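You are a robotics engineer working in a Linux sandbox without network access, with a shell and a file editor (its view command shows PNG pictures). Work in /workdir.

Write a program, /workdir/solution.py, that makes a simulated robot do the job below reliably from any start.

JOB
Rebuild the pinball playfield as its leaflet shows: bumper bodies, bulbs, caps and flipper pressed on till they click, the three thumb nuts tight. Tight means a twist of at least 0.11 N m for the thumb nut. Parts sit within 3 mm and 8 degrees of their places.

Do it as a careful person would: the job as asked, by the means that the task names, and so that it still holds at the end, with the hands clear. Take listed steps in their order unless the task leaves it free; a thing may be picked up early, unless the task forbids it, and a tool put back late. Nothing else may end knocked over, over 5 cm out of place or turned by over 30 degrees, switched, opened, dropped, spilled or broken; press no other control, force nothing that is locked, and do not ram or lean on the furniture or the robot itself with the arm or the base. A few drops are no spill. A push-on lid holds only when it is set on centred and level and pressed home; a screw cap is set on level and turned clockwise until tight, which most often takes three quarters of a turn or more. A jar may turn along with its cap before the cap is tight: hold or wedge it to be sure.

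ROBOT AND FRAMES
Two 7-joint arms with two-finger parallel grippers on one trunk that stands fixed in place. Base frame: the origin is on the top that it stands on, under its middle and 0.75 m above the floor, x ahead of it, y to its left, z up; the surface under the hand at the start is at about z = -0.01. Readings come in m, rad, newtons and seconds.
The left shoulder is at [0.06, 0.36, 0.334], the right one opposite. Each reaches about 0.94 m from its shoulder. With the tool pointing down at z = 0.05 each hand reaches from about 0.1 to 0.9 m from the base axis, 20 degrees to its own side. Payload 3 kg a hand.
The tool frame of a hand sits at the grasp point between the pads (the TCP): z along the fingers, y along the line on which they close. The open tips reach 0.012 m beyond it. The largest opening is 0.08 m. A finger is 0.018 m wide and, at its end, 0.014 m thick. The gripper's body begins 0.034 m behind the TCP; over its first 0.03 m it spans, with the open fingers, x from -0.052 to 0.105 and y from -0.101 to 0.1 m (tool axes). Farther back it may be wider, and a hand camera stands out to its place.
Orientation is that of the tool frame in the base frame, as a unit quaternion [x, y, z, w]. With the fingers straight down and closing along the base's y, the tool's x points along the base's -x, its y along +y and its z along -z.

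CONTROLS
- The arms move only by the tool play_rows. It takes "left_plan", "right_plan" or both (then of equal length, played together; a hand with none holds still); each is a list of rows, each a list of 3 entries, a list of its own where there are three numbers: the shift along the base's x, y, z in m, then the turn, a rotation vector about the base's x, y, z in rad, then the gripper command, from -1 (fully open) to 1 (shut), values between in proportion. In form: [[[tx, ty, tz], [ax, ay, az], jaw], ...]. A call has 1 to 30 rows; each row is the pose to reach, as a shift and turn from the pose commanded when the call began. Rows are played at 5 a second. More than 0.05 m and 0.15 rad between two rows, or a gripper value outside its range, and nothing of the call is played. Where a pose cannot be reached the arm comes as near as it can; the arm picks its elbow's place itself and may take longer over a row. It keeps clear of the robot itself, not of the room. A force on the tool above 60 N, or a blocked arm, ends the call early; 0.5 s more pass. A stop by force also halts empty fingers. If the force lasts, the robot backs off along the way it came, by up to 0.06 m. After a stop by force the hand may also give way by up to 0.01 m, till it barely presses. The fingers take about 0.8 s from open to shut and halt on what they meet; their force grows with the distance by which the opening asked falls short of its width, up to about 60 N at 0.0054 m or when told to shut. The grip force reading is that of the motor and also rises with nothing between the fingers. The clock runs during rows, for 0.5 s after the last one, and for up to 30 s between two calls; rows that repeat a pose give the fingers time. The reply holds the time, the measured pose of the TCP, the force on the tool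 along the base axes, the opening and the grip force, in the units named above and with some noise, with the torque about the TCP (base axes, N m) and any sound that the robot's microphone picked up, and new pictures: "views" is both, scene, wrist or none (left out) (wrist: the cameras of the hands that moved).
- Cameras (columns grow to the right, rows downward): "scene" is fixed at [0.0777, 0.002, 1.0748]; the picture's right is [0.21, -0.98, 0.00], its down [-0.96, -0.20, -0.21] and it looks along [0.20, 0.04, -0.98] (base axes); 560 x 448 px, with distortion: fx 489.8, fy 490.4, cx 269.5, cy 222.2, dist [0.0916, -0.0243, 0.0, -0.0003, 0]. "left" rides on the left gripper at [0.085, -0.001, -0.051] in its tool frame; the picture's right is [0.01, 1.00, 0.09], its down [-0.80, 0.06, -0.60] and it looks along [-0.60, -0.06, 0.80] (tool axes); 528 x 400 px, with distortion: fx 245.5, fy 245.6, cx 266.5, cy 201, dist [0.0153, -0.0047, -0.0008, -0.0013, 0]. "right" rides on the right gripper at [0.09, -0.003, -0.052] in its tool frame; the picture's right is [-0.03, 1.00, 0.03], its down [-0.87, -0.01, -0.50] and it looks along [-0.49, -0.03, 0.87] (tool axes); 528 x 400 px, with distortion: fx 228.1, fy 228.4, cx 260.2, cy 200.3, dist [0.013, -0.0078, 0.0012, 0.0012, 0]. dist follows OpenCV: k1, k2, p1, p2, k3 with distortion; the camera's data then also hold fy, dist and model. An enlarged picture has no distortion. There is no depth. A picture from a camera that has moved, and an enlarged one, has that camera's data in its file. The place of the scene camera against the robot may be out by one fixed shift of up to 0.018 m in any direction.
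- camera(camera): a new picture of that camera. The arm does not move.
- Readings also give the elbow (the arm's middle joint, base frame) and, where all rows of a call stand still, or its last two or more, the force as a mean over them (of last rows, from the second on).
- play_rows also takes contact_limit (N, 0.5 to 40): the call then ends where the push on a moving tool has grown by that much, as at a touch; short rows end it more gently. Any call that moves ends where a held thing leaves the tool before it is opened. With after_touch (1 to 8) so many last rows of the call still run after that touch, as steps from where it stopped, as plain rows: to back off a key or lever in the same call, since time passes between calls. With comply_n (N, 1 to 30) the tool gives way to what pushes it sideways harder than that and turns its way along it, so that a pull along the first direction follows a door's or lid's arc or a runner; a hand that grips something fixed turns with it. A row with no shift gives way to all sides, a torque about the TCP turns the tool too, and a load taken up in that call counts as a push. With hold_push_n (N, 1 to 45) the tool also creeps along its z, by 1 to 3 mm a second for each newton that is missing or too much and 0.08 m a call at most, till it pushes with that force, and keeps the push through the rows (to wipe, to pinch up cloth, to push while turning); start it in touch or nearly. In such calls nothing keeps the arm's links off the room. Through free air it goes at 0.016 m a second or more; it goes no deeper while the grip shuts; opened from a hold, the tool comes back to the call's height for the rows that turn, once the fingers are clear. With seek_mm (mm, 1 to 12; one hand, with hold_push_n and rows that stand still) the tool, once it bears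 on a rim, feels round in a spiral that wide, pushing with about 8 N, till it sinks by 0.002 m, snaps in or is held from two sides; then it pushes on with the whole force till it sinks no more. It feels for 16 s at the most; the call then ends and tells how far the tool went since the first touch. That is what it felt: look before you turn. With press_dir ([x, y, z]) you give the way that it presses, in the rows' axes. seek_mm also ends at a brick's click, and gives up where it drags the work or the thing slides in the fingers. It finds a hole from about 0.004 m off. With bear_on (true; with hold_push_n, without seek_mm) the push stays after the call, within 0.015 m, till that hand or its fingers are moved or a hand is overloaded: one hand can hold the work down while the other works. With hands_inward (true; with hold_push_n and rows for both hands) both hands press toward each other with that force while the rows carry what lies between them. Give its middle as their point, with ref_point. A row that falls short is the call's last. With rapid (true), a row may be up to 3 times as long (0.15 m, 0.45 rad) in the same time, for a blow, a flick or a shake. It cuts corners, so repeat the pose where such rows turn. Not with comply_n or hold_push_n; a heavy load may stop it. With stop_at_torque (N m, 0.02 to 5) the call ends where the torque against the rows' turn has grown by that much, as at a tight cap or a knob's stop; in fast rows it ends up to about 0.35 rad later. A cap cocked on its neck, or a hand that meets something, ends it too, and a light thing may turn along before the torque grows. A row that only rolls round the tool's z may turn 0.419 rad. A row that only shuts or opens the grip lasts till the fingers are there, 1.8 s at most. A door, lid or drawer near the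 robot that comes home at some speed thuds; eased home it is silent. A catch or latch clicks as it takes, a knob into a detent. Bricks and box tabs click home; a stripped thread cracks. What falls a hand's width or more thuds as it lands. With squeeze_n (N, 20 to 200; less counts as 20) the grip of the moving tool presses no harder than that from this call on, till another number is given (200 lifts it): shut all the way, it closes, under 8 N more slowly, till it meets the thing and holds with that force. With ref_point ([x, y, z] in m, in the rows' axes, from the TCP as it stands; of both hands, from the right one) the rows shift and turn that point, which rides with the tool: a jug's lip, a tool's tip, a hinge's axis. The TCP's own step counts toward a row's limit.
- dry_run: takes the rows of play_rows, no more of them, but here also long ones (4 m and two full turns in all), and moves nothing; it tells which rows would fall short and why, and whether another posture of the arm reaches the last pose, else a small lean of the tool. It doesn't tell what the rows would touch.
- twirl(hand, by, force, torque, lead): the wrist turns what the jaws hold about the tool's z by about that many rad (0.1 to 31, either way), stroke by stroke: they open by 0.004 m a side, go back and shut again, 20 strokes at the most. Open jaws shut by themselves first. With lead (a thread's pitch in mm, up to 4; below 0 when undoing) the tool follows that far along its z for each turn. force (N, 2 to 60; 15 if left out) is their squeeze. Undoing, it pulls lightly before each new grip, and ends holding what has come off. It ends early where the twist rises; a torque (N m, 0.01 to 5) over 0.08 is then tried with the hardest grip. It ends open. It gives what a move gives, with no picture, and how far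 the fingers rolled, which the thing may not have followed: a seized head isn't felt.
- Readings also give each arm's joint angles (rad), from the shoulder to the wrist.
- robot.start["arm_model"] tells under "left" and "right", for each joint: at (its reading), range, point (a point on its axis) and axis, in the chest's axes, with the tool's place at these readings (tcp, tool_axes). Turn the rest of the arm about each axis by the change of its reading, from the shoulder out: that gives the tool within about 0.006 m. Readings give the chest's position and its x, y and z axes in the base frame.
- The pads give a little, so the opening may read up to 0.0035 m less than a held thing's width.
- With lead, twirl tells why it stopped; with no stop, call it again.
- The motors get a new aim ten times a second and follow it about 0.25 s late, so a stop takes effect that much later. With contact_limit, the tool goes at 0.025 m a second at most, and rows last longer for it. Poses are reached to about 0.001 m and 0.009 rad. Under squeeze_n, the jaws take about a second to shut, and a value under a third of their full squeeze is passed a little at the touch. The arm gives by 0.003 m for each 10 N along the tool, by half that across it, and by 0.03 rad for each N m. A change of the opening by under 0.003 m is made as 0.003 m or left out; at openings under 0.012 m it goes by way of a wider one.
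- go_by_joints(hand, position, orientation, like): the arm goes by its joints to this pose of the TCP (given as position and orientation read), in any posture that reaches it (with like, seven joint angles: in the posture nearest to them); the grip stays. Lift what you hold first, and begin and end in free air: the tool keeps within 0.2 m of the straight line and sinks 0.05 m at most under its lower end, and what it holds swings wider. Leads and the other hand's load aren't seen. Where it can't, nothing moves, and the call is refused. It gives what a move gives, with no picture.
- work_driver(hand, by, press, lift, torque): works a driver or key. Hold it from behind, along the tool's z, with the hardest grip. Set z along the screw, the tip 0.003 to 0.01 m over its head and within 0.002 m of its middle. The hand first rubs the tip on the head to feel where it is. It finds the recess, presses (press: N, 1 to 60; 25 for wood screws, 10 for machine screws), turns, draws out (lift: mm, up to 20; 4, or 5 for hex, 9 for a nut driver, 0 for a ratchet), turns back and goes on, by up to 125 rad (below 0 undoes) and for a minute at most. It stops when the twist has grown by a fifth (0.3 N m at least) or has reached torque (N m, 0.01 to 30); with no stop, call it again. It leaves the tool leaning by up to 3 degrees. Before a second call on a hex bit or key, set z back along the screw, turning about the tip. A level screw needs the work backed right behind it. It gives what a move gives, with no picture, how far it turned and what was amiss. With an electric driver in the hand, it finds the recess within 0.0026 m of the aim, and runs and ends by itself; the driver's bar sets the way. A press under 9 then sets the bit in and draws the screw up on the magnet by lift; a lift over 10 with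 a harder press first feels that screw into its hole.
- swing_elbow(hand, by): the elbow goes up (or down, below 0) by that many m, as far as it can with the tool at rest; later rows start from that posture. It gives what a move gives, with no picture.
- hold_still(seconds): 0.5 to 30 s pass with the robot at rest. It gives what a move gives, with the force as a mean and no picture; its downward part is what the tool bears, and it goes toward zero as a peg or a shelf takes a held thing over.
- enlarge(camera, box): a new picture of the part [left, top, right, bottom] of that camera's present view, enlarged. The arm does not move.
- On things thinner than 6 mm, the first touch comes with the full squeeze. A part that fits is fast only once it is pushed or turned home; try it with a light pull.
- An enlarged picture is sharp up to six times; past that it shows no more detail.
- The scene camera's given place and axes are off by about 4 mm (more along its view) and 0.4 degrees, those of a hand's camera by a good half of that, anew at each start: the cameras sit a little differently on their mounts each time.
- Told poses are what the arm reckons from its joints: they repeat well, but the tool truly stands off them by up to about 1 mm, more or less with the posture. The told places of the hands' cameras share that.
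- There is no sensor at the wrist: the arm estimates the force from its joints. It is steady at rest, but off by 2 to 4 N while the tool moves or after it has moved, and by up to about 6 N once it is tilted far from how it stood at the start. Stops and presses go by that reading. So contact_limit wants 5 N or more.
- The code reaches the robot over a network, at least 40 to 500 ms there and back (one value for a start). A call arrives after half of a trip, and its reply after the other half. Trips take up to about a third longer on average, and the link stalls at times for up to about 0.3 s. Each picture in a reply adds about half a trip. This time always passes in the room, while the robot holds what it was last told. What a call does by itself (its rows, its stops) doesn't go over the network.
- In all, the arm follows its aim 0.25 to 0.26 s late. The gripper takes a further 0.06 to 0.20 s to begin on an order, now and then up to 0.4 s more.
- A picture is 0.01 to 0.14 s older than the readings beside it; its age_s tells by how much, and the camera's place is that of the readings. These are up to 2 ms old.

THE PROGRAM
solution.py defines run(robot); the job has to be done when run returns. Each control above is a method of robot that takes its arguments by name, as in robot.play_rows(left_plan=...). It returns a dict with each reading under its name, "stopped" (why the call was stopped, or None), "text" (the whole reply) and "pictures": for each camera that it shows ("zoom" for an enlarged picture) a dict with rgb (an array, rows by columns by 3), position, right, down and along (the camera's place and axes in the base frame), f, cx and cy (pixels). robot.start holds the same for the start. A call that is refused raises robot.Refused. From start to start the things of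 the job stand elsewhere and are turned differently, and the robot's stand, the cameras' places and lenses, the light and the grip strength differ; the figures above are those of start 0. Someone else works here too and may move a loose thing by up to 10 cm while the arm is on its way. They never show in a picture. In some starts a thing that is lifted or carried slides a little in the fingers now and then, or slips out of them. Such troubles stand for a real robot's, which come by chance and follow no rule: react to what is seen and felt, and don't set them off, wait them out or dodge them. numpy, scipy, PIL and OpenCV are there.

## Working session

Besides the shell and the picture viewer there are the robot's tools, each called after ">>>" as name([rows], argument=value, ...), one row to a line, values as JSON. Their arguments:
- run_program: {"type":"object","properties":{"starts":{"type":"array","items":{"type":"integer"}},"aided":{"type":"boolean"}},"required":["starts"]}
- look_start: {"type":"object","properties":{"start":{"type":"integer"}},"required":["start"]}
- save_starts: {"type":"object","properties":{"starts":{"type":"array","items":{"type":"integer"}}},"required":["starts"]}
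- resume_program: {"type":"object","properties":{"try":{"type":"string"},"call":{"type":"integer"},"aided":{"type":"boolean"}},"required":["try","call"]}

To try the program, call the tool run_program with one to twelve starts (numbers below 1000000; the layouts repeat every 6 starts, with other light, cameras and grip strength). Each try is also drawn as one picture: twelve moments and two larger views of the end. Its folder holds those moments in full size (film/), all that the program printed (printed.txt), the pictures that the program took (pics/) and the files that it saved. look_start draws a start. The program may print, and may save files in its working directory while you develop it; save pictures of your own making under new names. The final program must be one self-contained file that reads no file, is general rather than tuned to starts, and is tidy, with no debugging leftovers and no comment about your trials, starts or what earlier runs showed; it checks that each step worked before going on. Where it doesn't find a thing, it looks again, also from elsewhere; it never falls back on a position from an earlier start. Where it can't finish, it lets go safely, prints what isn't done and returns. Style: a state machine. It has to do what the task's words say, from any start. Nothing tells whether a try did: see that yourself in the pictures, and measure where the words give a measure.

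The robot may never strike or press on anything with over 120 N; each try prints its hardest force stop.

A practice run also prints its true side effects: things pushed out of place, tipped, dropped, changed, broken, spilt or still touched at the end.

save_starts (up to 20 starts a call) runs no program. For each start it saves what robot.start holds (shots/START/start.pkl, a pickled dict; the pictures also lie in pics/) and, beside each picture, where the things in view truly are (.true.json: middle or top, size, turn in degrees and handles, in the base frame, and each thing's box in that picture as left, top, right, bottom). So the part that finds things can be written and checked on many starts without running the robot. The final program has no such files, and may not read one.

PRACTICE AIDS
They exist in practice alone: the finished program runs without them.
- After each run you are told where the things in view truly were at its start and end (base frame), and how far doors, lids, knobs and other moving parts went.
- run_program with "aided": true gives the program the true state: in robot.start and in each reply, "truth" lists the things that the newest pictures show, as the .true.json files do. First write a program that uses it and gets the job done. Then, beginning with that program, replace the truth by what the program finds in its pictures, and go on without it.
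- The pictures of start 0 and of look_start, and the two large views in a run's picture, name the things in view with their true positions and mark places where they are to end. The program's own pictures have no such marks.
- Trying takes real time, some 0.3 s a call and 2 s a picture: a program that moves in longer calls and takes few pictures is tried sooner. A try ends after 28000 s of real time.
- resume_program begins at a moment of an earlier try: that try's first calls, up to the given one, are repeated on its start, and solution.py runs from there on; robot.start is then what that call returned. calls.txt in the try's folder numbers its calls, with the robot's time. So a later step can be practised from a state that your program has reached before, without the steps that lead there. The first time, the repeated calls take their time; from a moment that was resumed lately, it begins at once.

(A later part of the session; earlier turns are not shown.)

```bash
cd /workdir && cat > tools/lg.sh <<'EOF'
#!/bin/bash
# lg.sh 011_0 from to
r=runs/${1/_/_start}/log.txt
awk -v a=$2 -v b=$3 '/^ [0-9]+ /{n=$1} n>=a && n<=b' $r | grep -v "enlarge$" | sed -E 's/\{"(left|right) joints allow[^]]*\]'"'"',? ?/{/; s/\{\}//; s/ +/ /g; s/(\.[0-9])[0-9]{3,}/\1/g' | cut -c1-${4:-230}
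EOF
chmod +x tools/lg.sh; tools/lg.sh 011_4 195 303
```

```text
 195 t266.1 play_ r (2, [0.0, 0.0, 0.0]) {'squeeze_n': 200} P [503.8, -247.6, 60.1] F [0.5, 2.0, 1.4] w 55.1 
 196 t268.4 play_ r (8, [0.0, 0.0, 59.5]) P [503.3, -247.6, 119.8] F [0.3, 1.5, -3.1] w 55.1 
== carry chrome ring at (17, 52) (after call 196)
 197 t271.3 play_ r (11, [-80.8, 284.4, 66.5]) P [422.9, 37.1, 186.0] F [-0.3, 0.3, -1.9] w 55.1 
 fit#97 ring 0.83 [ 0.2 -0.07 12.57 -89.72 0.2 179.78] d [ 0.32 -0.05 -0.22 -0.06 0.19 0.05]
== align chrome ring at (17, 52) (after call 198)
 199 t273.4 play_ r (5, [-0.2, -0.3, -66.2]) P [422.9, 36.5, 120.0] F [0.8, 1.4, 1.1] w 55.1 
 200 t274.9 play_ r (4, [-0.2, 0.3, -12.2]) {'contact_limit': 8} P [422.5, 37.2, 107.2] F [1.1, 2.6, -1.3] w 55.1 
 fit#98 ring 0.89 [ -0.12 -0.37 12.51 -89.68 0.2 179.78] d [-0.33 -0.29 -0.06 0. -0.01 0.05]
 fit#99 playfield 0.97 [371.32 54.85 31.35 -91.38 -0.08 0.03] d [ 0.25 -0.14 -0.01 -0.08 -0.03 0.03]
 203 t276.8 play_ r (2, [0.1, -0.2, -3.4]) P [422.3, 36.7, 104.2] F [1.7, 2.2, -0.7] w 55.1 
 204 t277.9 play_ r (2, [0.3, 0.3, -2.4]) P [422.7, 36.8, 101.7] F [0.5, 0.2, -0.9] w 55.1 
 off [ 0.3 0.08 32.82 -0.32 -0.24 -0.02]
== insert chrome ring at (17, 52) (after call 204)
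 205 t281.3 play_ r (12, [-0.1, 0.2, -34.8]) {'contact_limit': 8} P [423.2, 37.0, 69.9] F [1.4, 0.7, 2.0] w 55.1 {'stopped in row 12 (right hand)': "the force on the tool changed by as much as was asked; the commanded pose now lie
 206 t283.5 play_ r (8, [0.0, 0.0, 0.0]) {'hold_push_n': 12} P [424.0, 37.5, 69.7] F [0.1, -0.1, 12.1] w 55.1 
 off [-0.52 1.42 0.83 0.02 -0. 0.32]
== release chrome ring at (17, 52) (after call 206)
 207 t284.4 play_ r (1, [0.0, 0.0, 3.3]) P [423.6, 37.3, 69.7] F [2.1, 2.0, 3.0] w 55.1 
 208 t285.6 play_ r (2, [0.0, 0.0, 0.0]) P [422.5, 36.9, 68.2] F [0.3, 2.0, 0.5] w 61.0 
 209 t286.9 play_ r (3, [0.0, 0.0, 25.0]) P [422.4, 36.8, 93.8] F [2.0, 0.4, -1.5] w 61.0 
== verify chrome ring at (17, 52) (after call 209)
 fit#100 ring 0.88 [421.27 37.08 57.2 -91.38 -0.29 0.77] d [ 0.15 0.37 0.84 -0.24 -0.74 0. ]
 seated [-0.37 -1.55 0.83 -0. -0.22 0.74]
== choose red body at (-75, 42) (after call 210)
 211 dry every row is in reach
 plan 0.4 right mounts [414.47 235.79 30.78 53.34 -0.13 0.02] [414.82 128.85 85.29 58.59 0. 0. ] cpu 0.2
== approach red body at (-75, 42) (after call 211)
 212 t290.6 play_ r (11, [-7.9, 199.0, 40.4]) P [415.0, 236.3, 133.9] F [-1.7, 0.6, 0.6] w 61.0 
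 fit#101 body 0.98 [414.97 236.38 -9.18 -96.66 0.14 0.21] d [-0.12 -0.29 0. 0.01 -0.16 -0. ]
 214 t293.0 play_ r (6, [-0.2, -0.0, -82.2]) P [414.8, 236.1, 51.6] F [0.4, 0.2, 0.2] w 61.0 
 fit#102 body 0.93 [414.59 236.36 -8.98 -96.66 0.04 0.14] d [-0.35 0.01 0.19 -0.09 0.08 -0. ]
 fit#103 body 0.92 [414.78 236.42 -9.06 -96.66 0.18 0.08] d [ 0.2 0.02 -0.07 0.14 0.04 -0. ]
 216 t294.5 play_ r (1, [-0.1, 0.2, -6.8]) P [414.9, 236.3, 45.2] F [-0.1, -0.5, 1.6] w 61.0 
== grip red body at (-75, 42) (after call 216)
 217 t295.7 play_ r (3, [-0.2, 0.0, -14.3]) {'contact_limit': 9} P [414.9, 236.3, 30.1] F [1.1, 1.6, 0.3] w 61.0 
 218 t297.7 play_ r (2, [0.0, 0.0, 0.0]) {'squeeze_n': 200} P [414.9, 236.3, 30.3] F [1.3, 1.7, 0.4] w 46.2 
 219 t298.5 play_ r (1, [0.0, 0.0, 8.0]) P [414.5, 236.0, 38.3] F [-0.3, 1.5, -0.5] w 46.2 
== carry red body at (-75, 42) (after call 219)
 220 t300.8 play_ r (8, [0.3, -107.2, 123.9]) P [415.2, 129.0, 162.9] F [1.3, 0.8, -1.2] w 46.2 
 fit#104 body 0.84 [ -0.11 0.23 39.46 -29.85 0.22 -179.76] d [-0.21 0.27 0.1 0.13 0.17 0. ]
== align red body at (-75, 42) (after call 221)
 222 t302.6 play_ r (2, [-0.1, -0.5, -24.2]) P [414.9, 127.9, 137.7] F [-0.2, 1.1, 1.0] w 46.2 
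 223 t303.8 play_ r (3, [0.2, 0.6, -11.0]) {'contact_limit': 8} P [414.5, 129.0, 127.0] F [-0.7, 1.8, 0.8] w 46.2 
 fit#105 body 0.85 [ 0.24 -0.18 39.09 -29.85 0.24 -179.81] d [ 0.34 -0.42 -0.37 -0.04 0.04 -0. ]
 fit#106 playfield 0.98 [371.05 54.73 31.53 -91.4 -0.07 0.04] d [-0.02 -0.26 0.18 -0.07 -0.04 0. ]
 226 t306.0 play_ r (3, [0.4, -0.2, -4.5]) P [414.8, 129.1, 122.8] F [-0.9, 1.3, -0.6] w 46.2 
 227 t307.0 play_ r (2, [0.1, -0.3, -2.3]) P [415.0, 129.0, 120.0] F [-0.6, 0.9, 1.0] w 46.2 
 off [-0.16 -0.07 35.47 0.43 -0.04 -0.32]
== insert red body at (-75, 42) (after call 227)
 228 t309.4 play_ r (13, [-0.1, -0.2, -37.5]) {'contact_limit': 8} P [415.1, 129.0, 103.5] F [0.4, 0.9, -1.7] w 46.2 {'stopped in row 8 (right hand)': "the force on the tool changed by as much as was asked; the commanded pose now 
 229 t311.7 play_ r (8, [0.0, 0.0, 0.0]) {'hold_push_n': 12} P [415.3, 129.2, 85.5] F [-1.5, -3.9, 12.4] w 46.2 
 off [-0.49 0.33 0.97 0.07 0.07 -0.13]
== press red body at (-75, 42) (after call 229)
 230 t314.0 play_ r (8, [0.0, 0.0, 0.0]) {'hold_push_n': 30} P [415.6, 129.4, 84.9] F [-6.1, -9.7, 29.3] w 46.2 
 231 t316.2 play_ r (8, [0.0, 0.0, 0.0]) {'hold_push_n': 45} P [415.7, 129.5, 83.8] F [-9.9, -15.9, 43.9] w 46.2 {'heard': 'snap'} 
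 off [-1.03 0.95 -0.73 0.07 0.41 0.21]
== release red body at (-75, 42) (after call 231)
 232 t317.5 play_ r (3, [0.0, 0.0, 12.9]) P [415.7, 129.5, 83.8] F [-2.0, -4.8, 17.8] w 46.2 
 233 t318.6 play_ r (2, [0.0, 0.0, 5.0]) P [415.2, 129.1, 83.8] F [0.6, -1.4, 7.4] w 46.2 
 234 t319.4 play_ r (1, [0.0, 0.0, 1.9]) P [415.2, 129.0, 83.9] F [3.4, 2.7, 2.4] w 46.2 
 235 t320.7 play_ r (2, [0.0, 0.0, 0.0]) P [415.0, 128.5, 83.0] F [1.3, 0.8, 0.1] w 53.2 
 236 t321.9 play_ r (3, [0.0, 0.0, 25.0]) P [415.3, 128.2, 108.0] F [0.6, -0.9, -1.4] w 53.2 
== verify red body at (-75, 42) (after call 236)
 fit#107 body 0.91 [414.66 128.77 45.42 -91.4 -0.14 0.04] d [-0.14 0.21 -0.03 -0.07 0. -0. ]
 seated [-0.18 -0.15 -0.03 0. -0.07 -0. ]
== choose blue body at (17, 52) (after call 237)
 238 t328.2 play_ r (21, [25.3, -665.7, 252.0]) P [441.0, -537.2, 360.1] F [0.7, 2.5, -1.4] w 53.2 
 239 dry every row is in reach
 plan 0.6 left mounts [429.57 359.03 30.81 -32.3 -0.12 -0.02] [422.55 36.77 85.29 -76.41 -0. 0. ] cpu 0.2
== approach blue body at (17, 52) (after call 239)
 240 t331.1 play_ l (10, [-10.8, -178.5, -226.3]) P [429.4, 358.4, 134.5] F [0.2, -1.0, 0.5] w 61.0 
 fit#108 body 0.96 [429.82 359.51 -8.71 -92.3 -0.11 0.23] d [-0.37 -0.14 0.44 -0.04 -0.14 -0. ]
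 242 t333.4 play_ l (6, [0.3, 1.2, -82.3]) P [429.8, 360.2, 51.4] F [0.7, -1.0, 0.0] w 61.0 
 fit#109 body 0.94 [429.85 359.44 -8.49 -92.3 -0.07 0.1 ] d [ 0.07 -0.09 0.22 0.05 0.13 -0. ]
 fit#110 body 0.95 [429.41 359.67 -8.14 -92.3 -0.04 -0.02] d [-0.39 0.22 0.36 0.03 0.12 -0. ]
 244 t334.7 play_ l (1, [-0.4, -0.5, -5.7]) P [429.5, 360.1, 45.6] F [0.3, 0.2, 0.2] w 61.0 
== grip blue body at (17, 52) (after call 244)
 245 t336.0 play_ l (3, [-0.1, -0.4, -13.8]) {'contact_limit': 9} P [429.6, 359.5, 32.6] F [0.5, -1.4, 0.2] w 61.0 
 246 t338.0 play_ l (2, [0.0, 0.0, 0.0]) {'squeeze_n': 200} P [429.5, 359.4, 32.0] F [0.1, -1.6, 0.2] w 45.1 
 247 t339.0 play_ l (2, [0.0, 0.0, 8.0]) P [429.4, 359.0, 40.1] F [-0.7, -1.0, -0.3] w 45.1 
== carry blue body at (17, 52) (after call 247)
 248 t342.6 play_ l (14, [-6.9, -322.2, 122.1]) P [422.6, 37.3, 162.5] F [-1.4, -1.0, -0.4] w 44.8 
 fit#111 body 0.86 [ 0.32 -0.25 42.8 -119.49 -0.24 179.68] d [-0.04 -0.25 2.66 0.01 0.37 0. ]
== align blue body at (17, 52) (after call 249)
 250 t344.1 play_ l (2, [0.2, -0.5, -20.4]) P [423.0, 35.6, 141.7] F [-1.3, -1.0, 2.1] w 44.8 
 251 t345.3 play_ l (3, [-0.2, 1.2, -11.6]) {'contact_limit': 8} P [422.5, 37.3, 130.4] F [-1.2, -1.8, 1.1] w 44.8 
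 fit#112 body 0.87 [ 0.06 -0.02 43.16 -119.49 -0.11 179.81] d [-0.2 0.25 0.37 0.05 -0.18 0. ]
 fit#113 playfield 0.96 [370.8 55.3 31.4 -91.43 -0.03 -0.03] d [-0.25 0.3 0.04 -0.03 0.03 -0.02]
 254 t347.2 play_ l (2, [-0.2, -0.1, -3.9]) P [422.8, 37.2, 126.4] F [0.5, -1.6, 0.7] w 44.8 
 255 t348.1 play_ l (1, [-0.5, -0.0, -1.9]) P [421.6, 36.9, 124.2] F [0.4, -1.5, 0.7] w 44.8 
 off [ 0.69 -0.34 35.68 -0.11 0.06 -0.06]
== insert blue body at (17, 52) (after call 255)
 256 t349.9 play_ l (13, [0.7, 0.3, -37.7]) {'contact_limit': 8} P [422.0, 37.1, 114.0] F [-0.7, -1.6, -1.1] w 44.8 {'stopped in row 5 (left hand)': "the force on the tool changed by as much as was asked; the commanded pose now li
 257 t352.1 play_ l (8, [0.0, 0.0, 0.0]) {'hold_push_n': 12} P [422.3, 37.0, 89.9] F [-1.4, -1.9, 7.1] w 44.8 
 off [ 0.07 0.16 1.38 -0.11 0.08 0.05]
== press blue body at (17, 52) (after call 257)
 258 t354.4 play_ l (8, [0.0, 0.0, 0.0]) {'hold_push_n': 30} P [422.7, 36.6, 88.5] F [-7.1, 2.3, 29.4] w 44.8 
 259 t356.7 play_ l (8, [0.0, 0.0, 0.0]) {'hold_push_n': 45} P [422.6, 36.6, 87.4] F [-10.1, 5.7, 44.3] w 44.8 {'heard': 'snap'} 
 off [ 0.05 0.64 -1.12 -0.27 0.19 0.04]
== release blue body at (17, 52) (after call 259)
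 260 t357.9 play_ l (3, [0.0, 0.0, 13.0]) P [422.5, 37.0, 87.4] F [-1.5, -2.6, 9.1] w 44.8 
 261 t358.8 play_ l (1, [0.0, 0.0, 2.4]) P [422.5, 37.1, 87.4] F [1.0, -5.3, 0.3] w 44.8 
 262 t360.1 play_ l (2, [0.0, 0.0, 0.0]) P [422.1, 37.8, 87.2] F [-1.1, -3.0, 0.3] w 52.9 
 263 t361.3 play_ l (3, [0.0, 0.0, 25.0]) P [422.2, 37.4, 112.0] F [0.4, -1.4, -0.6] w 52.9 
== verify blue body at (17, 52) (after call 263)
 fit#114 body 0.94 [ 422.29 37. 45.76 -136.43 -0.01 -0.02] d [-0. -0.06 0.4 0.04 -0.01 -0. ]
 seated [ 0.03 0.03 0.4 0. 0.04 -0.02]
== choose white bulb at (-75, 42) (after call 264)
 265 dry every row is in reach
 plan 1.0 left mounts [ 430.55 -176.34 28.83 -31.39 -0. -0.06] [414.82 128.85 98.27 -16.41 -0. -0. ] cpu 0.5
== approach white bulb at (-75, 42) (after call 265)
 266 t365.3 play_ l (11, [8.4, -213.7, 22.2]) P [429.3, -176.0, 134.2] F [-0.8, -1.7, -0.2] w 24.8 
 fit#115 bulb 1.00 [ 430.19 -176.6 10.09 -91.39 -0. 0.03] d [ 1. -0.07 0.25 0.05 -0.05 -0. ]
 268 t367.6 play_ l (6, [0.9, -0.6, -84.1]) P [430.9, -177.0, 50.2] F [0.5, -1.9, 0.6] w 24.8 
 fit#116 bulb 1.00 [ 429.81 -176.09 10.2 -91.39 0.04 -0.05] d [-0.1 -0.18 0.11 0.04 0.08 0. ]
 fit#117 bulb 0.97 [ 430.52 -176.56 9.57 -91.39 -0.04 0.03] d [ 0.7 -0.46 -0.64 -0.08 -0.08 -0. ]
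 270 t368.9 play_ l (1, [-0.4, 0.5, -7.7]) P [430.5, -176.3, 43.1] F [-0.8, -1.7, -0.2] w 24.8 
== grip white bulb at (-75, 42) (after call 270)
 271 t370.1 play_ l (3, [0.0, -0.2, -14.5]) {'contact_limit': 9} P [430.7, -176.3, 28.1] F [-1.4, -2.1, 0.7] w 24.8 
 272 t371.4 play_ l (2, [0.0, 0.0, 0.0]) {'squeeze_n': 200} P [430.7, -176.3, 28.0] F [-1.2, -2.0, 0.8] w 10.0 
 273 t372.4 play_ l (2, [0.0, 0.0, 15.0]) P [431.4, -175.8, 43.7] F [0.2, -2.1, -1.6] w 10.0 
== carry white bulb at (-75, 42) (after call 273)
 274 t375.6 play_ l (12, [-16.6, 304.6, 104.5]) P [413.9, 128.3, 147.7] F [0.2, -2.1, 0.4] w 9.7 
 fit#118 bulb 0.79 [ -1.57 -0.37 18.95 -119.72 3.93 -173.63] d [-0.89 -0.34 0.57 0.33 -7.46 -0. ]
== align white bulb at (-75, 42) (after call 275)
 276 t377.1 play_ l (2, [1.9, 0.6, -22.4]) P [415.9, 128.6, 124.8] F [0.9, -0.2, -0.1] w 9.7 
 277 t378.3 play_ l (3, [-0.1, 0.3, -11.5]) {'contact_limit': 8} P [416.7, 128.4, 113.9] F [-0.7, -0.8, 1.1] w 10.0 
 fit#119 bulb 0.74 [ -1.91 -0.03 19.14 -119.64 3.76 -172.42] d [-0.25 0.27 0.2 -0.75 -0.97 -0. ]
 fit#120 playfield 0.99 [371. 54.97 31.42 -91.4 -0. -0.01] d [-0.06 -0.04 0.06 -0. 0.01 0. ]
 280 t380.3 play_ l (3, [-1.0, 0.3, -4.4]) P [415.0, 129.2, 109.3] F [0.4, -0.7, -0.1] w 10.0 
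 281 t381.2 play_ l (1, [0.7, -0.5, -1.8]) P [415.7, 128.3, 107.8] F [0.2, -1.4, -0.8] w 10.0 
 off [ 0.5 -0.16 9.25 -0.06 -0.2 -0.14]
== insert white bulb at (-75, 42) (after call 281)
 282 t382.3 play_ l (4, [0.0, 0.4, -11.3]) {'contact_limit': 8} P [416.1, 128.7, 106.6] F [0.2, -1.3, -0.5] w 10.0 {'stopped in row 2 (left hand)': "the force on the tool changed by as much as was asked; the commanded pose now lie
 283 t384.6 play_ l (8, [0.0, 0.0, 0.0]) {'hold_push_n': 12} P [416.6, 128.5, 106.4] F [1.1, -0.9, 11.8] w 10.0 
 284 t392.0 play_ l (8, [0.0, 0.0, 0.0]) {'hold_push_n': 20, 'seek_mm': 3} P [414.9, 124.4, 99.5] F [0.1, -1.7, -0.4] w 10.0 {'the left tool went since the first touch': '[-0.0, -0.0, -0.0]', 'stopped in row 8 (left hand)': 'it sa
 off [ 4.19 -1.71 0.94 0.75 -0.42 0.27]
== press white bulb at (-75, 42) (after call 284)
 285 t394.3 play_ l (8, [0.0, 0.0, 0.0]) {'hold_push_n': 30} P [417.8, 123.6, 96.5] F [0.4, -2.1, 27.0] w 10.3 
 286 t396.6 play_ l (8, [0.0, 0.0, 0.0]) {'hold_push_n': 45} P [418.3, 123.1, 95.3] F [-0.5, 3.7, 45.1] w 10.5 
!! press: the bulb did not click
== recover white bulb at (-75, 42) (after call 286)
 287 t397.8 play_ l (3, [0.0, 0.0, 13.2]) P [415.4, 124.0, 96.0] F [2.9, -3.3, 11.3] w 10.5 
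 288 t398.7 play_ l (1, [0.0, 0.0, 3.1]) P [413.0, 124.8, 96.8] F [-0.3, -2.0, 6.4] w 10.5 
 289 t399.6 play_ l (1, [0.0, 0.0, 1.6]) P [411.7, 125.4, 97.2] F [-0.5, -1.7, 2.1] w 10.5 
 290 t400.9 play_ l (3, [0.0, 0.0, 17.0]) P [412.6, 125.0, 113.9] F [-0.2, -0.8, -1.7] w 10.5 
== carry white bulb at (-75, 42) (after call 290)
 291 t402.5 play_ l (5, [2.2, 3.8, 34.3]) P [414.2, 128.3, 148.1] F [1.7, -1.2, -0.7] w 10.5 
 fit#121 bulb 0.31 [ -1.66 0.6 19.13 -119.37 4.56 -168.7 ] d [ 0.59 0.52 0.05 -1.12 -3.63 -0. ]
== align white bulb at (-75, 42) (after call 292)
 293 t403.9 play_ l (2, [1.6, 0.5, -22.6]) P [416.3, 129.0, 125.4] F [0.5, -1.5, -0.3] w 10.5 
 294 t405.2 play_ l (3, [-0.5, -0.2, -11.9]) {'contact_limit': 8} P [415.1, 129.2, 113.7] F [-0.3, -1.4, 0.4] w 10.5 
 fit#122 bulb 0.25 [ -1.19 0.11 19.2 -119.47 4.93 -170.1 ] d [ 0.97 0.13 0.1 -0.12 -2.59 -0. ]
 fit#123 playfield 0.99 [371.09 54.78 31.41 -91.41 -0.01 -0.02] d [ 0.04 -0.23 0.06 -0.01 0.02 -0. ]
 297 t407.2 play_ l (3, [0.7, -0.6, -4.2]) P [416.0, 128.4, 108.9] F [0.0, -1.3, -1.3] w 10.5 
 298 t408.1 play_ l (1, [-0.2, 0.2, -1.4]) P [416.2, 128.8, 107.9] F [-0.4, -1.8, -0.5] w 10.5 
 off [-0.01 0.32 9.38 -0.38 -0.39 -0.32]
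== insert white bulb at (-75, 42) (after call 298)
 299 t409.6 play_ l (4, [-0.4, -0.2, -11.4]) {'contact_limit': 8} P [416.1, 128.6, 97.4] F [0.3, -0.7, 3.4] w 10.5 
 300 t411.8 play_ l (8, [0.0, 0.0, 0.0]) {'hold_push_n': 12} P [415.5, 128.6, 94.9] F [-4.1, 1.1, 13.5] w 10.3 
 off [-0.26 -0.33 -3.62 0.13 0.44 -0.12]
== press white bulb at (-75, 42) (after call 300)
 301 t414.1 play_ l (8, [0.0, 0.0, 0.0]) {'hold_push_n': 30} P [415.9, 128.2, 93.5] F [-3.3, 2.5, 32.2] w 10.3 
 302 t416.3 play_ l (8, [0.0, 0.0, 0.0]) {'hold_push_n': 45} P [416.9, 128.4, 91.3] F [-2.2, 4.6, 44.9] w 10.5 
!! press: the bulb did not click
== recover white bulb at (-75, 42) (after call 302)
 303 t417.6 play_ l (3, [0.0, 0.0, 13.2]) P [416.3, 128.6, 91.3] F [9.0, -2.5, 4.6] w 10.5 
```

```bash
cd /workdir && python3 tools/rv.py 011_4 116 118 119 121 122 111 ; grep -E "^ (284|228|256) " runs/011_start4/log.txt | cut -c100-900; for k in 0 1 3 4; do echo $k; grep -A4 -E "^== (carry|align)" runs/011_start$k/log.txt | grep "fit#" | grep -v playf| sed -E 's/ +/ /g' | grep -E "bulb" | head -4; done
```

```text
0.9, -1.7] w 46.2 {"right joints allow a turn about the tool's z of": '[2.793, -4.189]', 'stopped in row 8 (right hand)': "the force on the tool changed by as much as was asked; the commanded pose now lies on the row's line, as far along as the tool got"} STOP stopped in row 8 (right hand): contact
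.6, -1.1] w 44.8 {"left joints allow a turn about the tool's z of": '[3.84, -2.618]', 'stopped in row 5 (left hand)': "the force on the tool changed by as much as was asked; the commanded pose now lies on the row's line, as far along as the tool got"} STOP stopped in row 5 (left hand): contact
 [0.1, -1.7, -0.4] w 10.0 {"left joints allow a turn about the tool's z of": '[4.712, -1.745]', 'the left tool went since the first touch': '[-0.0017, -0.0041, -0.0069]', 'stopped in row 8 (left hand)': 'it sank and bears again, or is held from two sides; the commanded pose is now the measured one'} STOP stopped in row 8 (left hand): it sank and bears again, or is held from two sides; the commanded pose is now the measured one
0
 fit#127 bulb 0.74 [ -0.31 -0.06 19.71 120.08 -2.42 -176.5 ] d [-0.65 -0.03 0.64 0.3 4.52 -0. ]
 fit#128 bulb 0.85 [ -0.54 -0.24 20.17 120.05 -2.77 -175.99] d [-0.29 -0.18 0.46 0.04 0.62 -0. ]
 fit#135 bulb 0.78 [ 0.2 0.85 19.93 90.34 -0.21 -174.61] d [-0.27 0.87 0.54 0.17 4.99 0.01]
 fit#136 bulb 0.78 [ -0.42 0.4 20.49 90.34 -0.11 -173.97] d [-0.68 -0.46 0.57 -0.1 0.63 0. ]
1
 fit#123 bulb 0.67 [ -0.59 0.07 18.87 135.03 -4.09 -177.55] d [-1.05 0.15 0.54 0.94 4.75 -0. ]
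 fit#124 bulb 0.89 [ -1.57 -0.12 19.47 135.02 -4.64 -177.39] d [-1.02 -0.17 0.61 0.28 0.5 0. ]
 fit#130 bulb 0.65 [ 0.63 -0.19 18.83 90.21 0.19 -175.55] d [ 0.19 -0.2 0.34 -0.13 4.67 -0.02]
 fit#131 bulb 0.73 [ 0.18 0.12 19.35 90.21 -0.17 -174.64] d [-0.54 0.35 0.53 0.36 0.91 0. ]
3
 fit#135 bulb 0.79 [ 0.05 0.4 19.27 179.56 -5.4 179.65] d [-1.01 0.44 0.19 0.42 5.11 -0. ]
 fit#136 bulb 0.79 [ 0.2 0.2 19.82 179.58 -5.7 179.44] d [ 0.13 -0.18 0.55 0.21 0.29 0. ]
 fit#142 bulb 0.74 [ -1.45 0.39 19.95 120.08 -2.14 -176.42] d [-0.52 0.38 0.63 -0.14 4.44 -0. ]
 fit#143 bulb 0.81 [ -1.78 0.51 20.32 120.06 -2.68 -175.9 ] d [-0.39 0.14 0.38 0.2 0.71 0. ]
4
 fit#118 bulb 0.79 [ -1.57 -0.37 18.95 -119.72 3.93 -173.63] d [-0.89 -0.34 0.57 0.33 -7.46 -0. ]
 fit#119 bulb 0.74 [ -1.91 -0.03 19.14 -119.64 3.76 -172.42] d [-0.25 0.27 0.2 -0.75 -0.97 -0. ]
 fit#121 bulb 0.31 [ -1.66 0.6 19.13 -119.37 4.56 -168.7 ] d [ 0.59 0.52 0.05 -1.12 -3.63 -0. ]
 fit#122 bulb 0.25 [ -1.19 0.11 19.2 -119.47 4.93 -170.1 ] d [ 0.97 0.13 0.1 -0.12 -2.59 -0. ]
```

View /tmp/v.png

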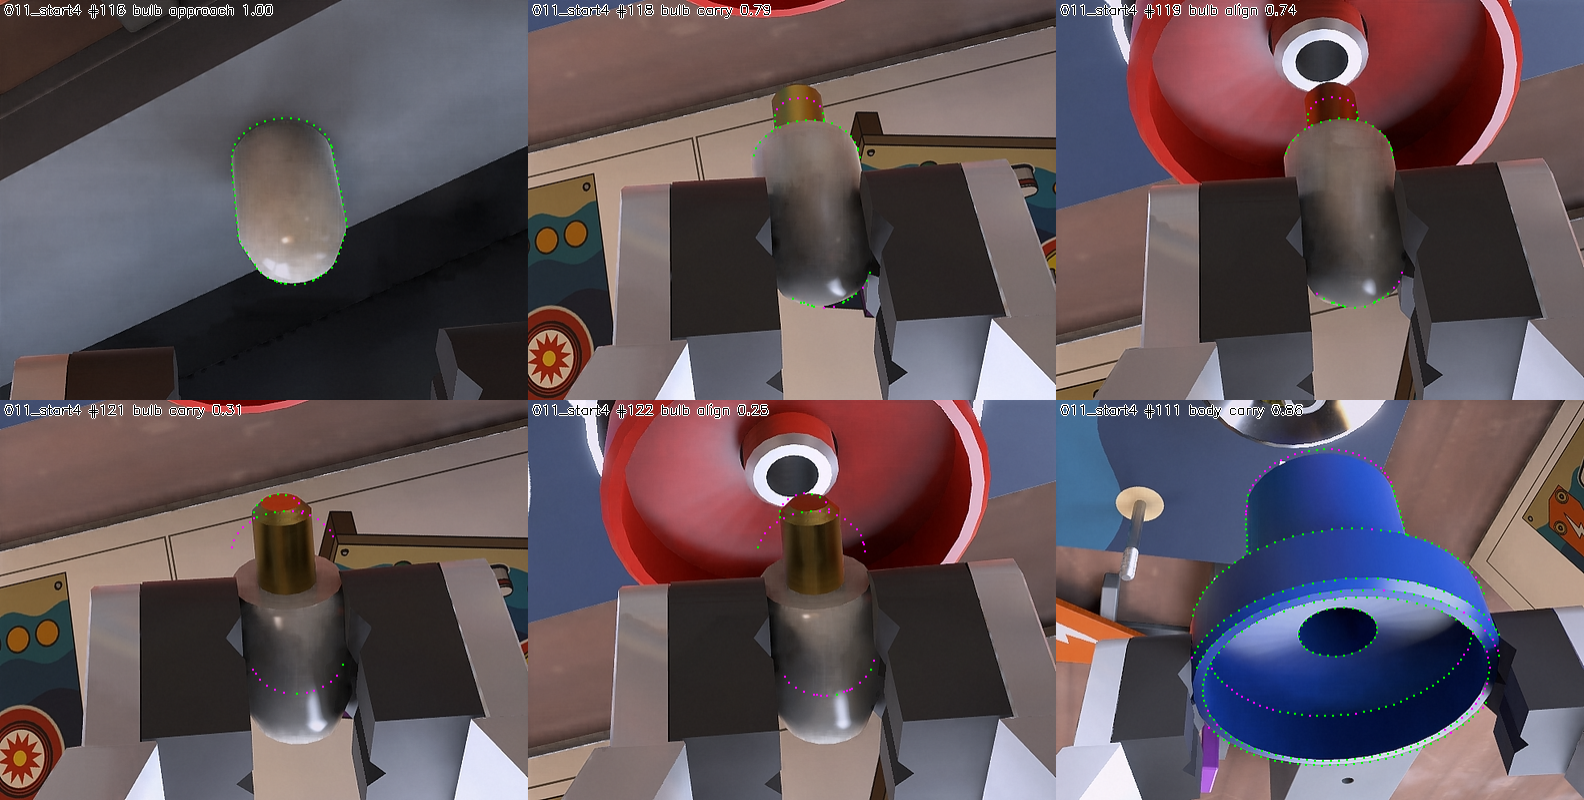

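```bash
cd /workdir && tools/lg.sh 011_3 163 215 200; tools/lg.sh 011_0 374 383 200
```

```text
 163 t199.3 play_ r (3, [0.0, 0.0, 25.0]) P [444.0, -21.2, 72.4] F [-0.5, 0.3, 0.1] w 34.8 
== verify yellow skirt at (17, 52) (after call 163)
 fit#100 skirt 0.87 [444.06 -21.23 31.15 79.81 -0. 0.11] d [ 0.18 -0.01 0.46 -0.01 0.15 -0.41]
 seated [ 0.02 -0.16 0.46 -0.41 0.03 0.15]
== choose chrome ring at (-75, 42) (after call 164)
 165 dry every row is in reach
 plan 2.8 right mounts [ 498.7 -227.51 59.35 170.23 0.13 -0.01] [449.68 69.29 68.13 170.23 -0. 0. ] cpu 0.2
== approach chrome ring at (-75, 42) (after call 165)
 166 t202.5 play_ r (9, [54.7, -206.3, 60.4]) P [499.0, -227.5, 132.5] F [-0.2, 1.1, 0.1] w 67.9 
 fit#101 ring 0.89 [ 497.63 -227.37 46.51 -99.77 -0.02 0.06] d [ 0.08 -0.09 -0.34 -0.02 0.07 -0. ]
 168 t204.6 play_ r (4, [-1.4, 0.1, -55.4]) P [497.7, -226.8, 77.7] F [0.8, 0.4, -0.1] w 67.9 
 fit#102 ring 0.89 [ 497.63 -228.03 45.98 -99.77 0.03 0.03] d [-1.16 0.63 -0.53 0.05 0.03 0. ]
 fit#103 ring 0.67 [ 496.39 -227.49 44.85 -99.77 0.3 -0.85] d [-1.54 0.69 -1.14 0.42 0.82 0. ]
 170 t206.0 play_ r (1, [-1.1, -0.8, -8.9]) P [496.8, -228.0, 68.3] F [-0.1, 1.0, -0.6] w 67.9 
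== grip chrome ring at (-75, 42) (after call 170)
 171 t207.6 play_ r (3, [-0.2, 0.4, -11.0]) {'contact_limit': 9} P [496.6, -228.2, 59.5] F [-0.7, 0.6, -0.5] w 67.9 {'stopped in row 3 (right hand)': "the force on the tool changed by as much as was a
!! grip: the fingers met something beside the ring
== recover chrome ring at (-75, 42) (after call 171)
 172 t209.1 play_ r (4, [0.0, 0.0, 73.3]) P [496.0, -227.4, 132.4] F [0.3, 0.8, -1.3] w 67.9 
== choose chrome ring at (-75, 42) (after call 172)
 173 dry every row is in reach
 plan 3.0 right mounts [ 483.47 -314.61 59.43 140.23 0.19 0.1 ] [449.68 69.29 68.13 140.23 -0. 0. ] cpu 0.2
== approach chrome ring at (-75, 42) (after call 173)
 174 t211.7 play_ r (8, [-12.5, -87.2, 0.4]) P [483.8, -315.2, 132.9] F [-0.2, 2.6, 1.9] w 67.9 
 fit#104 ring 0.89 [ 483.14 -314.12 46.64 -99.77 -0.01 0.08] d [ 0.57 -0.19 -0.3 0.18 0.01 0. ]
 176 t213.6 play_ r (4, [-0.7, 1.1, -55.7]) P [483.3, -313.8, 77.5] F [-1.0, -0.1, 0.7] w 67.9 
 fit#105 ring 0.81 [ 483.03 -314.37 46.62 -99.77 0.14 -0.06] d [-0.14 -0.19 -0.01 0.17 0.11 0. ]
 fit#106 ring 0.82 [ 482.96 -314.09 46.38 -99.77 0.33 -0.06] d [-0.06 0.35 -0.24 0.19 -0.03 -0. ]
 178 t215.0 play_ r (1, [-0.3, -0.4, -7.4]) P [482.4, -313.9, 70.3] F [-1.3, 0.7, 1.1] w 67.9 
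== grip chrome ring at (-75, 42) (after call 178)
 179 t216.3 play_ r (3, [0.6, -0.3, -11.4]) {'contact_limit': 9} P [483.7, -314.8, 59.2] F [-1.4, -0.9, 3.8] w 67.9 
 180 t218.2 play_ r (2, [0.0, 0.0, 0.0]) {'squeeze_n': 200} P [483.9, -314.3, 59.3] F [-1.2, 0.2, 4.4] w 53.9 
 181 t220.5 play_ r (8, [0.0, 0.0, 58.7]) P [482.9, -314.8, 117.4] F [-0.5, -0.1, -0.9] w 53.9 
== carry chrome ring at (-75, 42) (after call 181)
 182 t223.9 play_ r (13, [-33.2, 384.1, 66.6]) P [450.2, 69.4, 183.3] F [-1.1, -0.2, -0.4] w 53.9 
 fit#107 ring 0.87 [ -0.8 -0.13 12.65 59.48 0.26 -179.55] d [ 0.07 -0.11 -0.28 -0.05 0.3 -0.56]
== align chrome ring at (-75, 42) (after call 183)
 184 t226.2 play_ r (5, [0.1, -0.8, -64.6]) P [450.1, 69.1, 119.6] F [0.4, 1.0, 0.5] w 53.9 
 185 t227.6 play_ r (4, [0.2, -0.5, -12.9]) {'contact_limit': 8} P [450.7, 68.4, 106.0] F [0.2, 0.8, 1.2] w 53.9 
 fit#108 ring 0.84 [ -0.57 -0. 12.41 59.69 0.04 -179.47] d [ 0.22 0.04 -0.24 0.23 -0.05 0.21]
 fit#109 playfield 0.95 [396.12 3.75 30.7 -99.75 0.01 0.02] d [-0.43 0.02 -0.4 0.01 -0.02 0.02]
 188 t229.7 play_ r (3, [-0.9, 0.5, -3.9]) P [449.5, 68.4, 102.6] F [0.4, 0.2, 0.3] w 53.9 
 189 t230.8 play_ r (2, [0.3, 0.5, -2.5]) P [450.3, 69.0, 100.3] F [0.4, -0.4, -0.7] w 53.9 
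 off [-0.12 0.53 32.62 -0.43 -0.2 0.02]
== insert chrome ring at (-75, 42) (after call 189)
 190 t234.1 play_ r (12, [-0.5, -0.1, -34.6]) {'contact_limit': 8} P [449.5, 69.7, 69.1] F [-0.2, -0.8, 0.0] w 53.9 {'stopped in row 12 (right hand)': "the force on the tool changed by as much as was 
 191 t236.3 play_ r (8, [0.0, 0.0, 0.0]) {'hold_push_n': 12} P [450.1, 69.4, 68.9] F [-3.1, -4.4, 12.0] w 53.9 
 off [-0.43 0.22 1.22 0.08 -0.4 -0.14]
== release chrome ring at (-75, 42) (after call 191)
 192 t237.2 play_ r (1, [0.0, 0.0, 3.3]) P [449.7, 69.5, 68.9] F [0.3, -0.4, 4.1] w 53.9 
 193 t238.9 play_ r (2, [0.0, 0.0, 0.0]) P [449.6, 69.4, 68.8] F [-0.1, -0.2, -0.3] w 60.0 
 194 t240.3 play_ r (3, [0.0, 0.0, 25.0]) P [449.6, 69.3, 92.5] F [0.7, 1.5, -1.4] w 60.0 
== verify chrome ring at (-75, 42) (after call 194)
 fit#110 ring 0.83 [451.43 69.14 56.51 -99.75 0.02 -2.5 ] d [-1.14 -0.73 1.26 0.44 2.48 -0. ]
 seated [-0.19 2.21 1.23 -0. 0.01 -2.52]
== choose chrome ring at (17, 52) (after call 195)
 196 dry every row is in reach
 plan 11.6 right mounts [ 496.56 -227.59 57.34 80.23 -0.3 0.85] [444.03 -21.39 68.13 80.23 -0. 0. ] cpu 0.1
== approach chrome ring at (17, 52) (after call 196)
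 197 t244.1 play_ r (12, [47.0, -296.9, 40.3]) P [496.7, -228.0, 132.5] F [-0.2, 1.0, 0.3] w 67.9 
 fit#111 ring 0.92 [ 497.58 -226.7 46.14 -99.77 0.27 -0.25] d [-0.08 -1.45 1.29 -0.13 -0.59 -0. ]
 199 t246.1 play_ r (4, [0.9, 1.2, -55.6]) P [497.3, -226.3, 76.3] F [-0.3, 0.9, 0.2] w 67.9 
 fit#112 ring 0.92 [ 497.6 -226.96 46.27 -99.77 0.32 -0. ] d [ 0.11 -0.26 0.13 0. -0.25 0. ]
 fit#113 ring 0.91 [ 497.63 -226.67 46.02 -99.77 0.4 0.08] d [ 0.07 0.32 -0.24 0.07 -0.1 -0. ]
 201 t247.6 play_ r (1, [0.3, -0.5, -6.5]) P [497.2, -226.6, 70.6] F [-0.8, 0.0, 0.0] w 67.9 
== grip chrome ring at (17, 52) (after call 201)
 202 t249.1 play_ r (3, [0.4, -0.2, -12.1]) {'contact_limit': 9} P [498.1, -227.0, 58.2] F [-1.0, 1.0, 0.8] w 67.9 
 203 t250.7 play_ r (2, [0.0, 0.0, 0.0]) {'squeeze_n': 200} P [497.7, -226.8, 57.8] F [-1.0, 0.9, 3.7] w 58.9 
 204 t252.2 play_ r (8, [0.0, 0.0, 58.7]) P [497.7, -226.9, 58.2] F [2.7, 2.4, 0.6] w 58.9 {'stops so far': '1, the hardest at 65 N', 'stopped in row 4 (right hand)': 'the force on the tool passed its
== carry chrome ring at (17, 52) (after call 204)
 205 t253.2 play_ r (10, [-53.7, 205.5, 125.8]) P [497.7, -226.9, 58.3] F [-0.4, 1.4, 1.6] w 58.9 {'stops so far': '2, the hardest at 77 N', 'stopped in row 2 (right hand)': 'the force on the tool pas
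!! carry: the right hand did not arrive (stopped in row 2 (right hand): the force on the tool passed its limit at 77 N (the readings are from after the stop); the commanded pose is now the measured on
== recover chrome ring at (17, 52) (after call 205)
 206 t254.8 play_ r (7, [0.0, 0.0, 40.4]) P [497.7, -227.1, 58.8] F [1.5, 2.3, 0.5] w 58.9 {'stops so far': '3, the hardest at 77 N', 'stopped in row 5 (right hand)': 'the force on the tool passed its
== carry chrome ring at (17, 52) (after call 206)
 207 t255.7 play_ r (10, [-53.7, 205.7, 125.2]) P [497.5, -227.9, 59.8] F [-1.4, 1.4, 1.3] w 54.2 {'stops so far': '4, the hardest at 92 N', 'stopped in row 2 (right hand)': 'the force on the tool pas
!! carry: the right hand did not arrive (stopped in row 2 (right hand): the force on the tool passed its limit at 92 N (the readings are from after the stop); the commanded pose is now the measured on
== recover chrome ring at (17, 52) (after call 207)
 208 t257.8 play_ r (7, [0.0, 0.0, 40.4]) P [497.3, -227.1, 100.2] F [-0.1, 0.3, -0.7] w 53.9 {'stops so far': '4, the hardest at 92 N'} 
== carry chrome ring at (17, 52) (after call 208)
 209 t260.3 play_ r (9, [-53.3, 205.7, 83.8]) P [444.2, -20.9, 183.3] F [1.1, -0.6, -1.0] w 53.9 {'stops so far': '4, the hardest at 92 N'} 
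 fit#114 ring 0.82 [ 0.7 -0.06 12.42 0.17 0.87 -179.66] d [ 1.05 -0.18 0.64 0.31 0.86 0.06]
== align chrome ring at (17, 52) (after call 210)
 211 t262.4 play_ r (5, [-0.1, 0.0, -64.8]) P [444.5, -20.7, 119.0] F [0.0, 1.5, -0.2] w 53.9 {'stops so far': '4, the hardest at 92 N'} 
 212 t263.9 play_ r (4, [-0.4, -0.2, -12.5]) {'contact_limit': 8} P [444.3, -21.5, 106.8] F [-0.3, 0.8, 0.0] w 53.9 {'stops so far': '4, the hardest at 92 N'} 
 fit#115 ring 0.85 [ 0.44 -0.15 12.9 0.19 0.96 -179.53] d [-0.23 -0.13 0.48 0.12 0.09 0.02]
 fit#116 playfield 0.96 [396.47 3.84 30.74 -99.77 0.02 0.02] d [-0.08 0.11 -0.36 0.02 -0.03 -0. ]
 215 t265.9 play_ r (3, [-0.4, 0.4, -4.2]) P [443.6, -20.6, 101.7] F [-1.1, 0.1, -1.9] w 53.9 {'stops so far': '4, the hardest at 92 N'} 
 374 t550.6 play_ l (18, [-15.7, 586.5, 273.2]) P [440.1, 537.4, 360.0] F [0.7, -0.8, 2.0] w 14.4 
 375 dry every row is in reach
 plan 7.9 right mounts [ 260.74 -152.25 10.27 79.31 -0.97 -0.16] [334.81 41.66 49.21 16.84 0. 0. ] cpu 0.1
== approach white flipper at (26, -56) (after call 375)
 376 t555.8 play_ r (18, [-179.9, 385.6, -231.0]) P [260.1, -152.3, 128.0] F [2.7, 0.3, -2.1] w 66.2 
 fit#160 flipper 0.94 [ 279.74 -155.81 -9.42 -30.73 -0.05 0.14] d [-0.04 -0.12 -0.11 -0.83 0.23 -0.05]
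 378 t558.2 play_ r (7, [0.6, 0.1, -95.1]) P [261.1, -152.5, 72.2] F [2.4, -0.2, -1.3] w 66.2 {'right hand out of reach, approached as far as the arm can': "row 5 (row 5: the arm would meet the robot'
 fit#161 flipper 0.95 [ 279.64 -155.9 -9.48 -30.74 -0.11 -0.12] d [-1.1 0.16 -0.05 -0.26 0.07 -0.01]
 fit#162 flipper 0.95 [ 279.73 -155.77 -9.68 -30.73 -0.11 -0.16] d [ 0.09 0.13 -0.2 -0.03 0.03 0.02]
 380 t560.0 play_ r (4, [-0.3, 0.4, -46.5]) P [260.9, -152.5, 72.2] F [2.4, -0.1, -1.2] w 66.2 {'right hand out of reach, approached as far as the arm can': 'row 1 (row 1: joint 4 at its end (1 is at 
== grip white flipper at (26, -56) (after call 380)
 381 t561.0 play_ r (13, [-0.1, 0.4, -62.3]) {'contact_limit': 9} P [260.9, -152.5, 72.2] F [2.3, -0.1, -1.2] w 66.2 {'right hand out of reach, approached as far as the arm can': "row 1 (row 1: the ar
 382 t562.9 play_ r (2, [0.0, 0.0, 0.0]) {'squeeze_n': 200} P [260.9, -152.5, 72.2] F [2.3, -0.1, -1.4] w 0.0 
!! grip: the flipper is not between the fingers
== recover white flipper at (26, -56) (after call 382)
 383 t564.4 play_ r (3, [0.0, 0.0, 56.2]) P [261.4, -152.5, 128.1] F [1.3, -0.2, -1.4] w 0.0 
== choose white flipper at (26, -56) (after call 383)
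 plan 7.9 right mounts [ 260.76 -152.1 9.94 79.27 0.19 -0.04] [334.81 41.66 49.21 16.84 0. 0. ] cpu 0.0
== find_part white flipper at (26, -56) (after call 383)
```

```bash
cd /workdir && grep -E "^ (378|380|389|390|391|392) " runs/011_start0/log.txt | cut -c1-700;  grep -h " dry " runs/011_start*/log.txt | grep -v "every row" | cut -c1-260 | head -40; python3 tools/rv.py 011_3 101 102 103f 103 111 112
```

```text
 378 t558.2 play_ r (7, [0.6, 0.1, -95.1])  P [261.1, -152.5, 72.2] F [2.4, -0.2, -1.3] w 66.2 {'right hand out of reach, approached as far as the arm can': "row 5 (row 5: the arm would meet the robot's body; short by 0.012 m and 0.0 rad)", "right joints allow a turn about the tool's z of": '[2.269, 0.0]'} 
 380 t560.0 play_ r (4, [-0.3, 0.4, -46.5])  P [260.9, -152.5, 72.2] F [2.4, -0.1, -1.2] w 66.2 {'right hand out of reach, approached as far as the arm can': 'row 1 (row 1: joint 4 at its end (1 is at the shoulder); short by 0.012 m and 0.0 rad)', "right joints allow a turn about the tool's z of": '[2.269, 0.0]'} 
 389 dry every row is in reach
 390 t572.0 play_ r (6, [1.0, -15.4, -122.8])  P [260.8, -151.3, 128.2] F [2.1, 0.6, -1.6] w 66.6 {"right joints allow a turn about the tool's z of": '[2.094, -0.524]'} 
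 391 enlarge
 392 t574.6 play_ r (7, [-0.1, -0.7, -95.3])  P [260.8, -151.9, 70.8] F [2.6, 0.2, -1.8] w 66.6 {'right hand out of reach, approached as far as the arm can': "row 5 (row 5: the arm would meet the robot's body; short by 0.01 m and 0.0 rad)", "right joints allow a turn about the tool's z of": '[2.269, 0.0]'} 
 426 dry right hand would fall short: row 6, 7, 8, 9, 10 (row 6: the arm would meet the other arm; short by 0.024 m and 0.035 rad; another posture of the arm reaches the last pose)
 427 dry right hand would fall short: row 6, 7, 8, 9, 10, 11 (row 6: the arm would meet the other arm; short by 0.036 m and 0.087 rad; another posture of the arm reaches the last pose)
 451 dry right hand would fall short: row 6, 7, 8, 9, 10, 11 (row 6: the arm would meet the other arm; short by 0.033 m and 0.017 rad; another posture of the arm reaches the last pose)
 452 dry right hand would fall short: row 6, 7, 8, 9, 10, 11 (row 6: the arm would meet the other arm; short by 0.044 m and 0.087 rad; another posture of the arm reaches the last pose)
 453 dry right hand would fall short: row 6, 7, 8, 9, 10, 11 (row 6: the arm would meet the other arm; short by 0.044 m and 0.087 rad; another posture of the arm reaches the last pose)
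 454 dry right hand would fall short: row 6, 7, 8, 9, 10, 11 (row 6: the arm would meet the other arm; short by 0.044 m and 0.14 rad; another posture of the arm reaches the last pose)
 455 dry right hand would fall short: row 6, 7, 8, 9, 10, 11 (row 6: the arm would meet the other arm; short by 0.033 m and 0.105 rad; another posture of the arm reaches the last pose)
 456 dry right hand would fall short: row 6, 7, 8, 9, 10, 11 (row 6: the arm would meet the other arm; short by 0.033 m and 0.105 rad; another posture of the arm reaches the last pose)
 457 dry right hand would fall short: row 6, 7, 8, 9, 10, 11 (row 6: the arm would meet the other arm; short by 0.044 m and 0.209 rad; another posture of the arm reaches the last pose)
 458 dry right hand would fall short: row 6, 7, 8, 9, 10, 11 (row 6: the arm would meet the other arm; short by 0.044 m and 0.175 rad; another posture of the arm reaches the last pose)
 459 dry right hand would fall short: row 6, 7, 8, 9, 10, 11 (row 6: the arm would meet the other arm; short by 0.033 m and 0.035 rad; another posture of the arm reaches the last pose)
 460 dry right hand would fall short: row 6, 7, 8, 9, 10, 11 (row 6: the arm would meet the other arm; short by 0.036 m and 0.227 rad; another posture of the arm reaches the last pose)
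 461 dry right hand would fall short: row 6, 7, 8, 9, 10, 11 (row 6: the arm would meet the other arm; short by 0.033 m and 0.052 rad; another posture of the arm reaches the last pose)
 462 dry right hand would fall short: row 6, 7, 8, 9, 10, 11 (row 6: the arm would meet the other arm; short by 0.044 m and 0.14 rad; another posture of the arm reaches the last pose)
 463 dry right hand would fall short: row 6, 7, 8, 9, 10, 11 (row 6: the arm would meet the other arm; short by 0.033 m and 0.017 rad; another posture of the arm reaches the last pose)
 464 dry right hand would fall short: row 6, 7, 8, 9, 10, 11 (row 6: the arm would meet the other arm; short by 0.044 m and 0.122 rad; another posture of the arm reaches the last pose)
 465 dry right hand would fall short: row 6, 7, 8, 9, 10, 11 (row 6: the arm would meet the other arm; short by 0.044 m and 0.209 rad; another posture of the arm reaches the last pose)
 466 dry right hand would fall short: row 6, 7, 8, 9, 10, 11 (row 6: the arm would meet the other arm; short by 0.033 m and 0.105 rad; another posture of the arm reaches the last pose)
 467 dry right hand would fall short: row 6, 7, 8, 9, 10, 11 (row 6: the arm would meet the other arm; short by 0.044 m and 0.244 rad; another posture of the arm reaches the last pose)
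 468 dry right hand would fall short: row 6, 7, 8, 9, 10, 11, 12, 16 (row 6: the arm would meet the other arm; short by 0.011 m and 0.017 rad; another posture of the arm reaches the last pose)
 469 dry right hand would fall short: row 7, 8, 9, 10, 11, 12, 13, 16 (row 7: the arm would meet the other arm; short by 0.069 m and 0.209 rad; another posture of the arm reaches the last pose)
 470 dry right hand would fall short: row 6, 7, 8, 9, 10, 11 (row 6: the arm would meet the other arm; short by 0.022 m and 0.017 rad; another posture of the arm reaches the last pose)
 471 dry right hand would fall short: row 7, 8, 9, 10, 11 (row 7: the arm would meet the other arm; short by 0.069 m and 0.279 rad; another posture of the arm reaches the last pose)
 472 dry right hand would fall short: row 6, 7, 8, 9, 10, 11, 12, 13, 14 (row 6: the arm would meet the other arm; short by 0.017 m and 0.017 rad; another posture of the arm reaches the last pose)
 473 dry right hand would fall short: row 7, 8, 9, 10, 11, 12, 13 (row 7: the arm would meet the other arm; short by 0.067 m and 0.175 rad; another posture of the arm reaches the last pose)
 474 dry right hand would fall short: row 7, 8, 9, 10 (row 7: the arm would meet the other arm; short by 0.069 m and 0.367 rad; another posture of the arm reaches the last pose)
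 475 dry right hand would fall short: row 6, 7, 8, 9, 10, 11 (row 6: the arm would meet the other arm; short by 0.033 m and 0.087 rad; another posture of the arm reaches the last pose)
 476 dry right hand would fall short: row 6, 7, 8, 9, 10, 11, 12, 13 (row 6: the arm would meet the other arm; short by 0.033 m and 0.175 rad; another posture of the arm reaches the last pose)
 477 dry right hand would fall short: row 6, 7, 8, 9, 10, 11, 12 (row 6: the arm would meet the other arm; short by 0.033 m and 0.0 rad; another posture of the arm reaches the last pose)
 478 dry right hand would fall short: row 6, 7, 8, 9, 10, 11, 12, 13 (row 6: the arm would meet the other arm; short by 0.022 m and 0.105 rad; another posture of the arm reaches the last pose)
 479 dry right hand would fall short: row 6, 7, 8, 9, 10, 11 (row 6: the arm would meet the other arm; short by 0.033 m and 0.035 rad; another posture of the arm reaches the last pose)
 480 dry right hand would fall short: row 6, 7, 8, 9, 10, 11 (row 6: the arm would meet the other arm; short by 0.036 m and 0.227 rad; another posture of the arm reaches the last pose)
 481 dry right hand would fall short: row 6, 7, 8, 9, 10 (row 6: the arm would meet the other arm; short by 0.008 m and 0.052 rad; another posture of the arm reaches the last pose)
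 482 dry right hand would fall short: row 7, 8, 9, 10, 11, 12 (row 7: the arm would meet the other arm; short by 0.056 m and 0.087 rad; another posture of the arm reaches the last pose)
 483 dry right hand would fall short: row 7, 8, 9, 10, 11 (row 7: the arm would meet the other arm; short by 0.052 m and 0.332 rad; another posture of the arm reaches the last pose)
 484 dry right hand would fall short: row 6, 7, 8, 9, 10, 11, 12 (row 6: the arm would meet the other arm; short by 0.056 m and 0.087 rad; another posture of the arm reaches the last pose)
 485 dry right hand would fall short: row 6, 7, 8, 9, 10, 11, 12, 13 (row 6: the arm would meet the other arm; short by 0.058 m and 0.384 rad; another posture of the arm reaches the last pose)
 126 dry right hand would fall short: row 7, 8, 9 (row 7: the arm would meet the other arm; short by 0.008 m and 0.052 rad; another posture of the arm reaches the last pose)
 127 dry right hand would fall short: row 7, 8, 9, 10, 11, 12, 13, 14, 15, 16 (row 7: the arm would meet the other arm; short by 0.008 m and 0.052 rad; another posture of the arm reaches the last pose)
 128 dry right hand would fall short: row 7, 8, 9, 10 (row 7: the arm would meet the other arm; short by 0.025 m and 0.192 rad; another posture of the arm reaches the last pose)
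```

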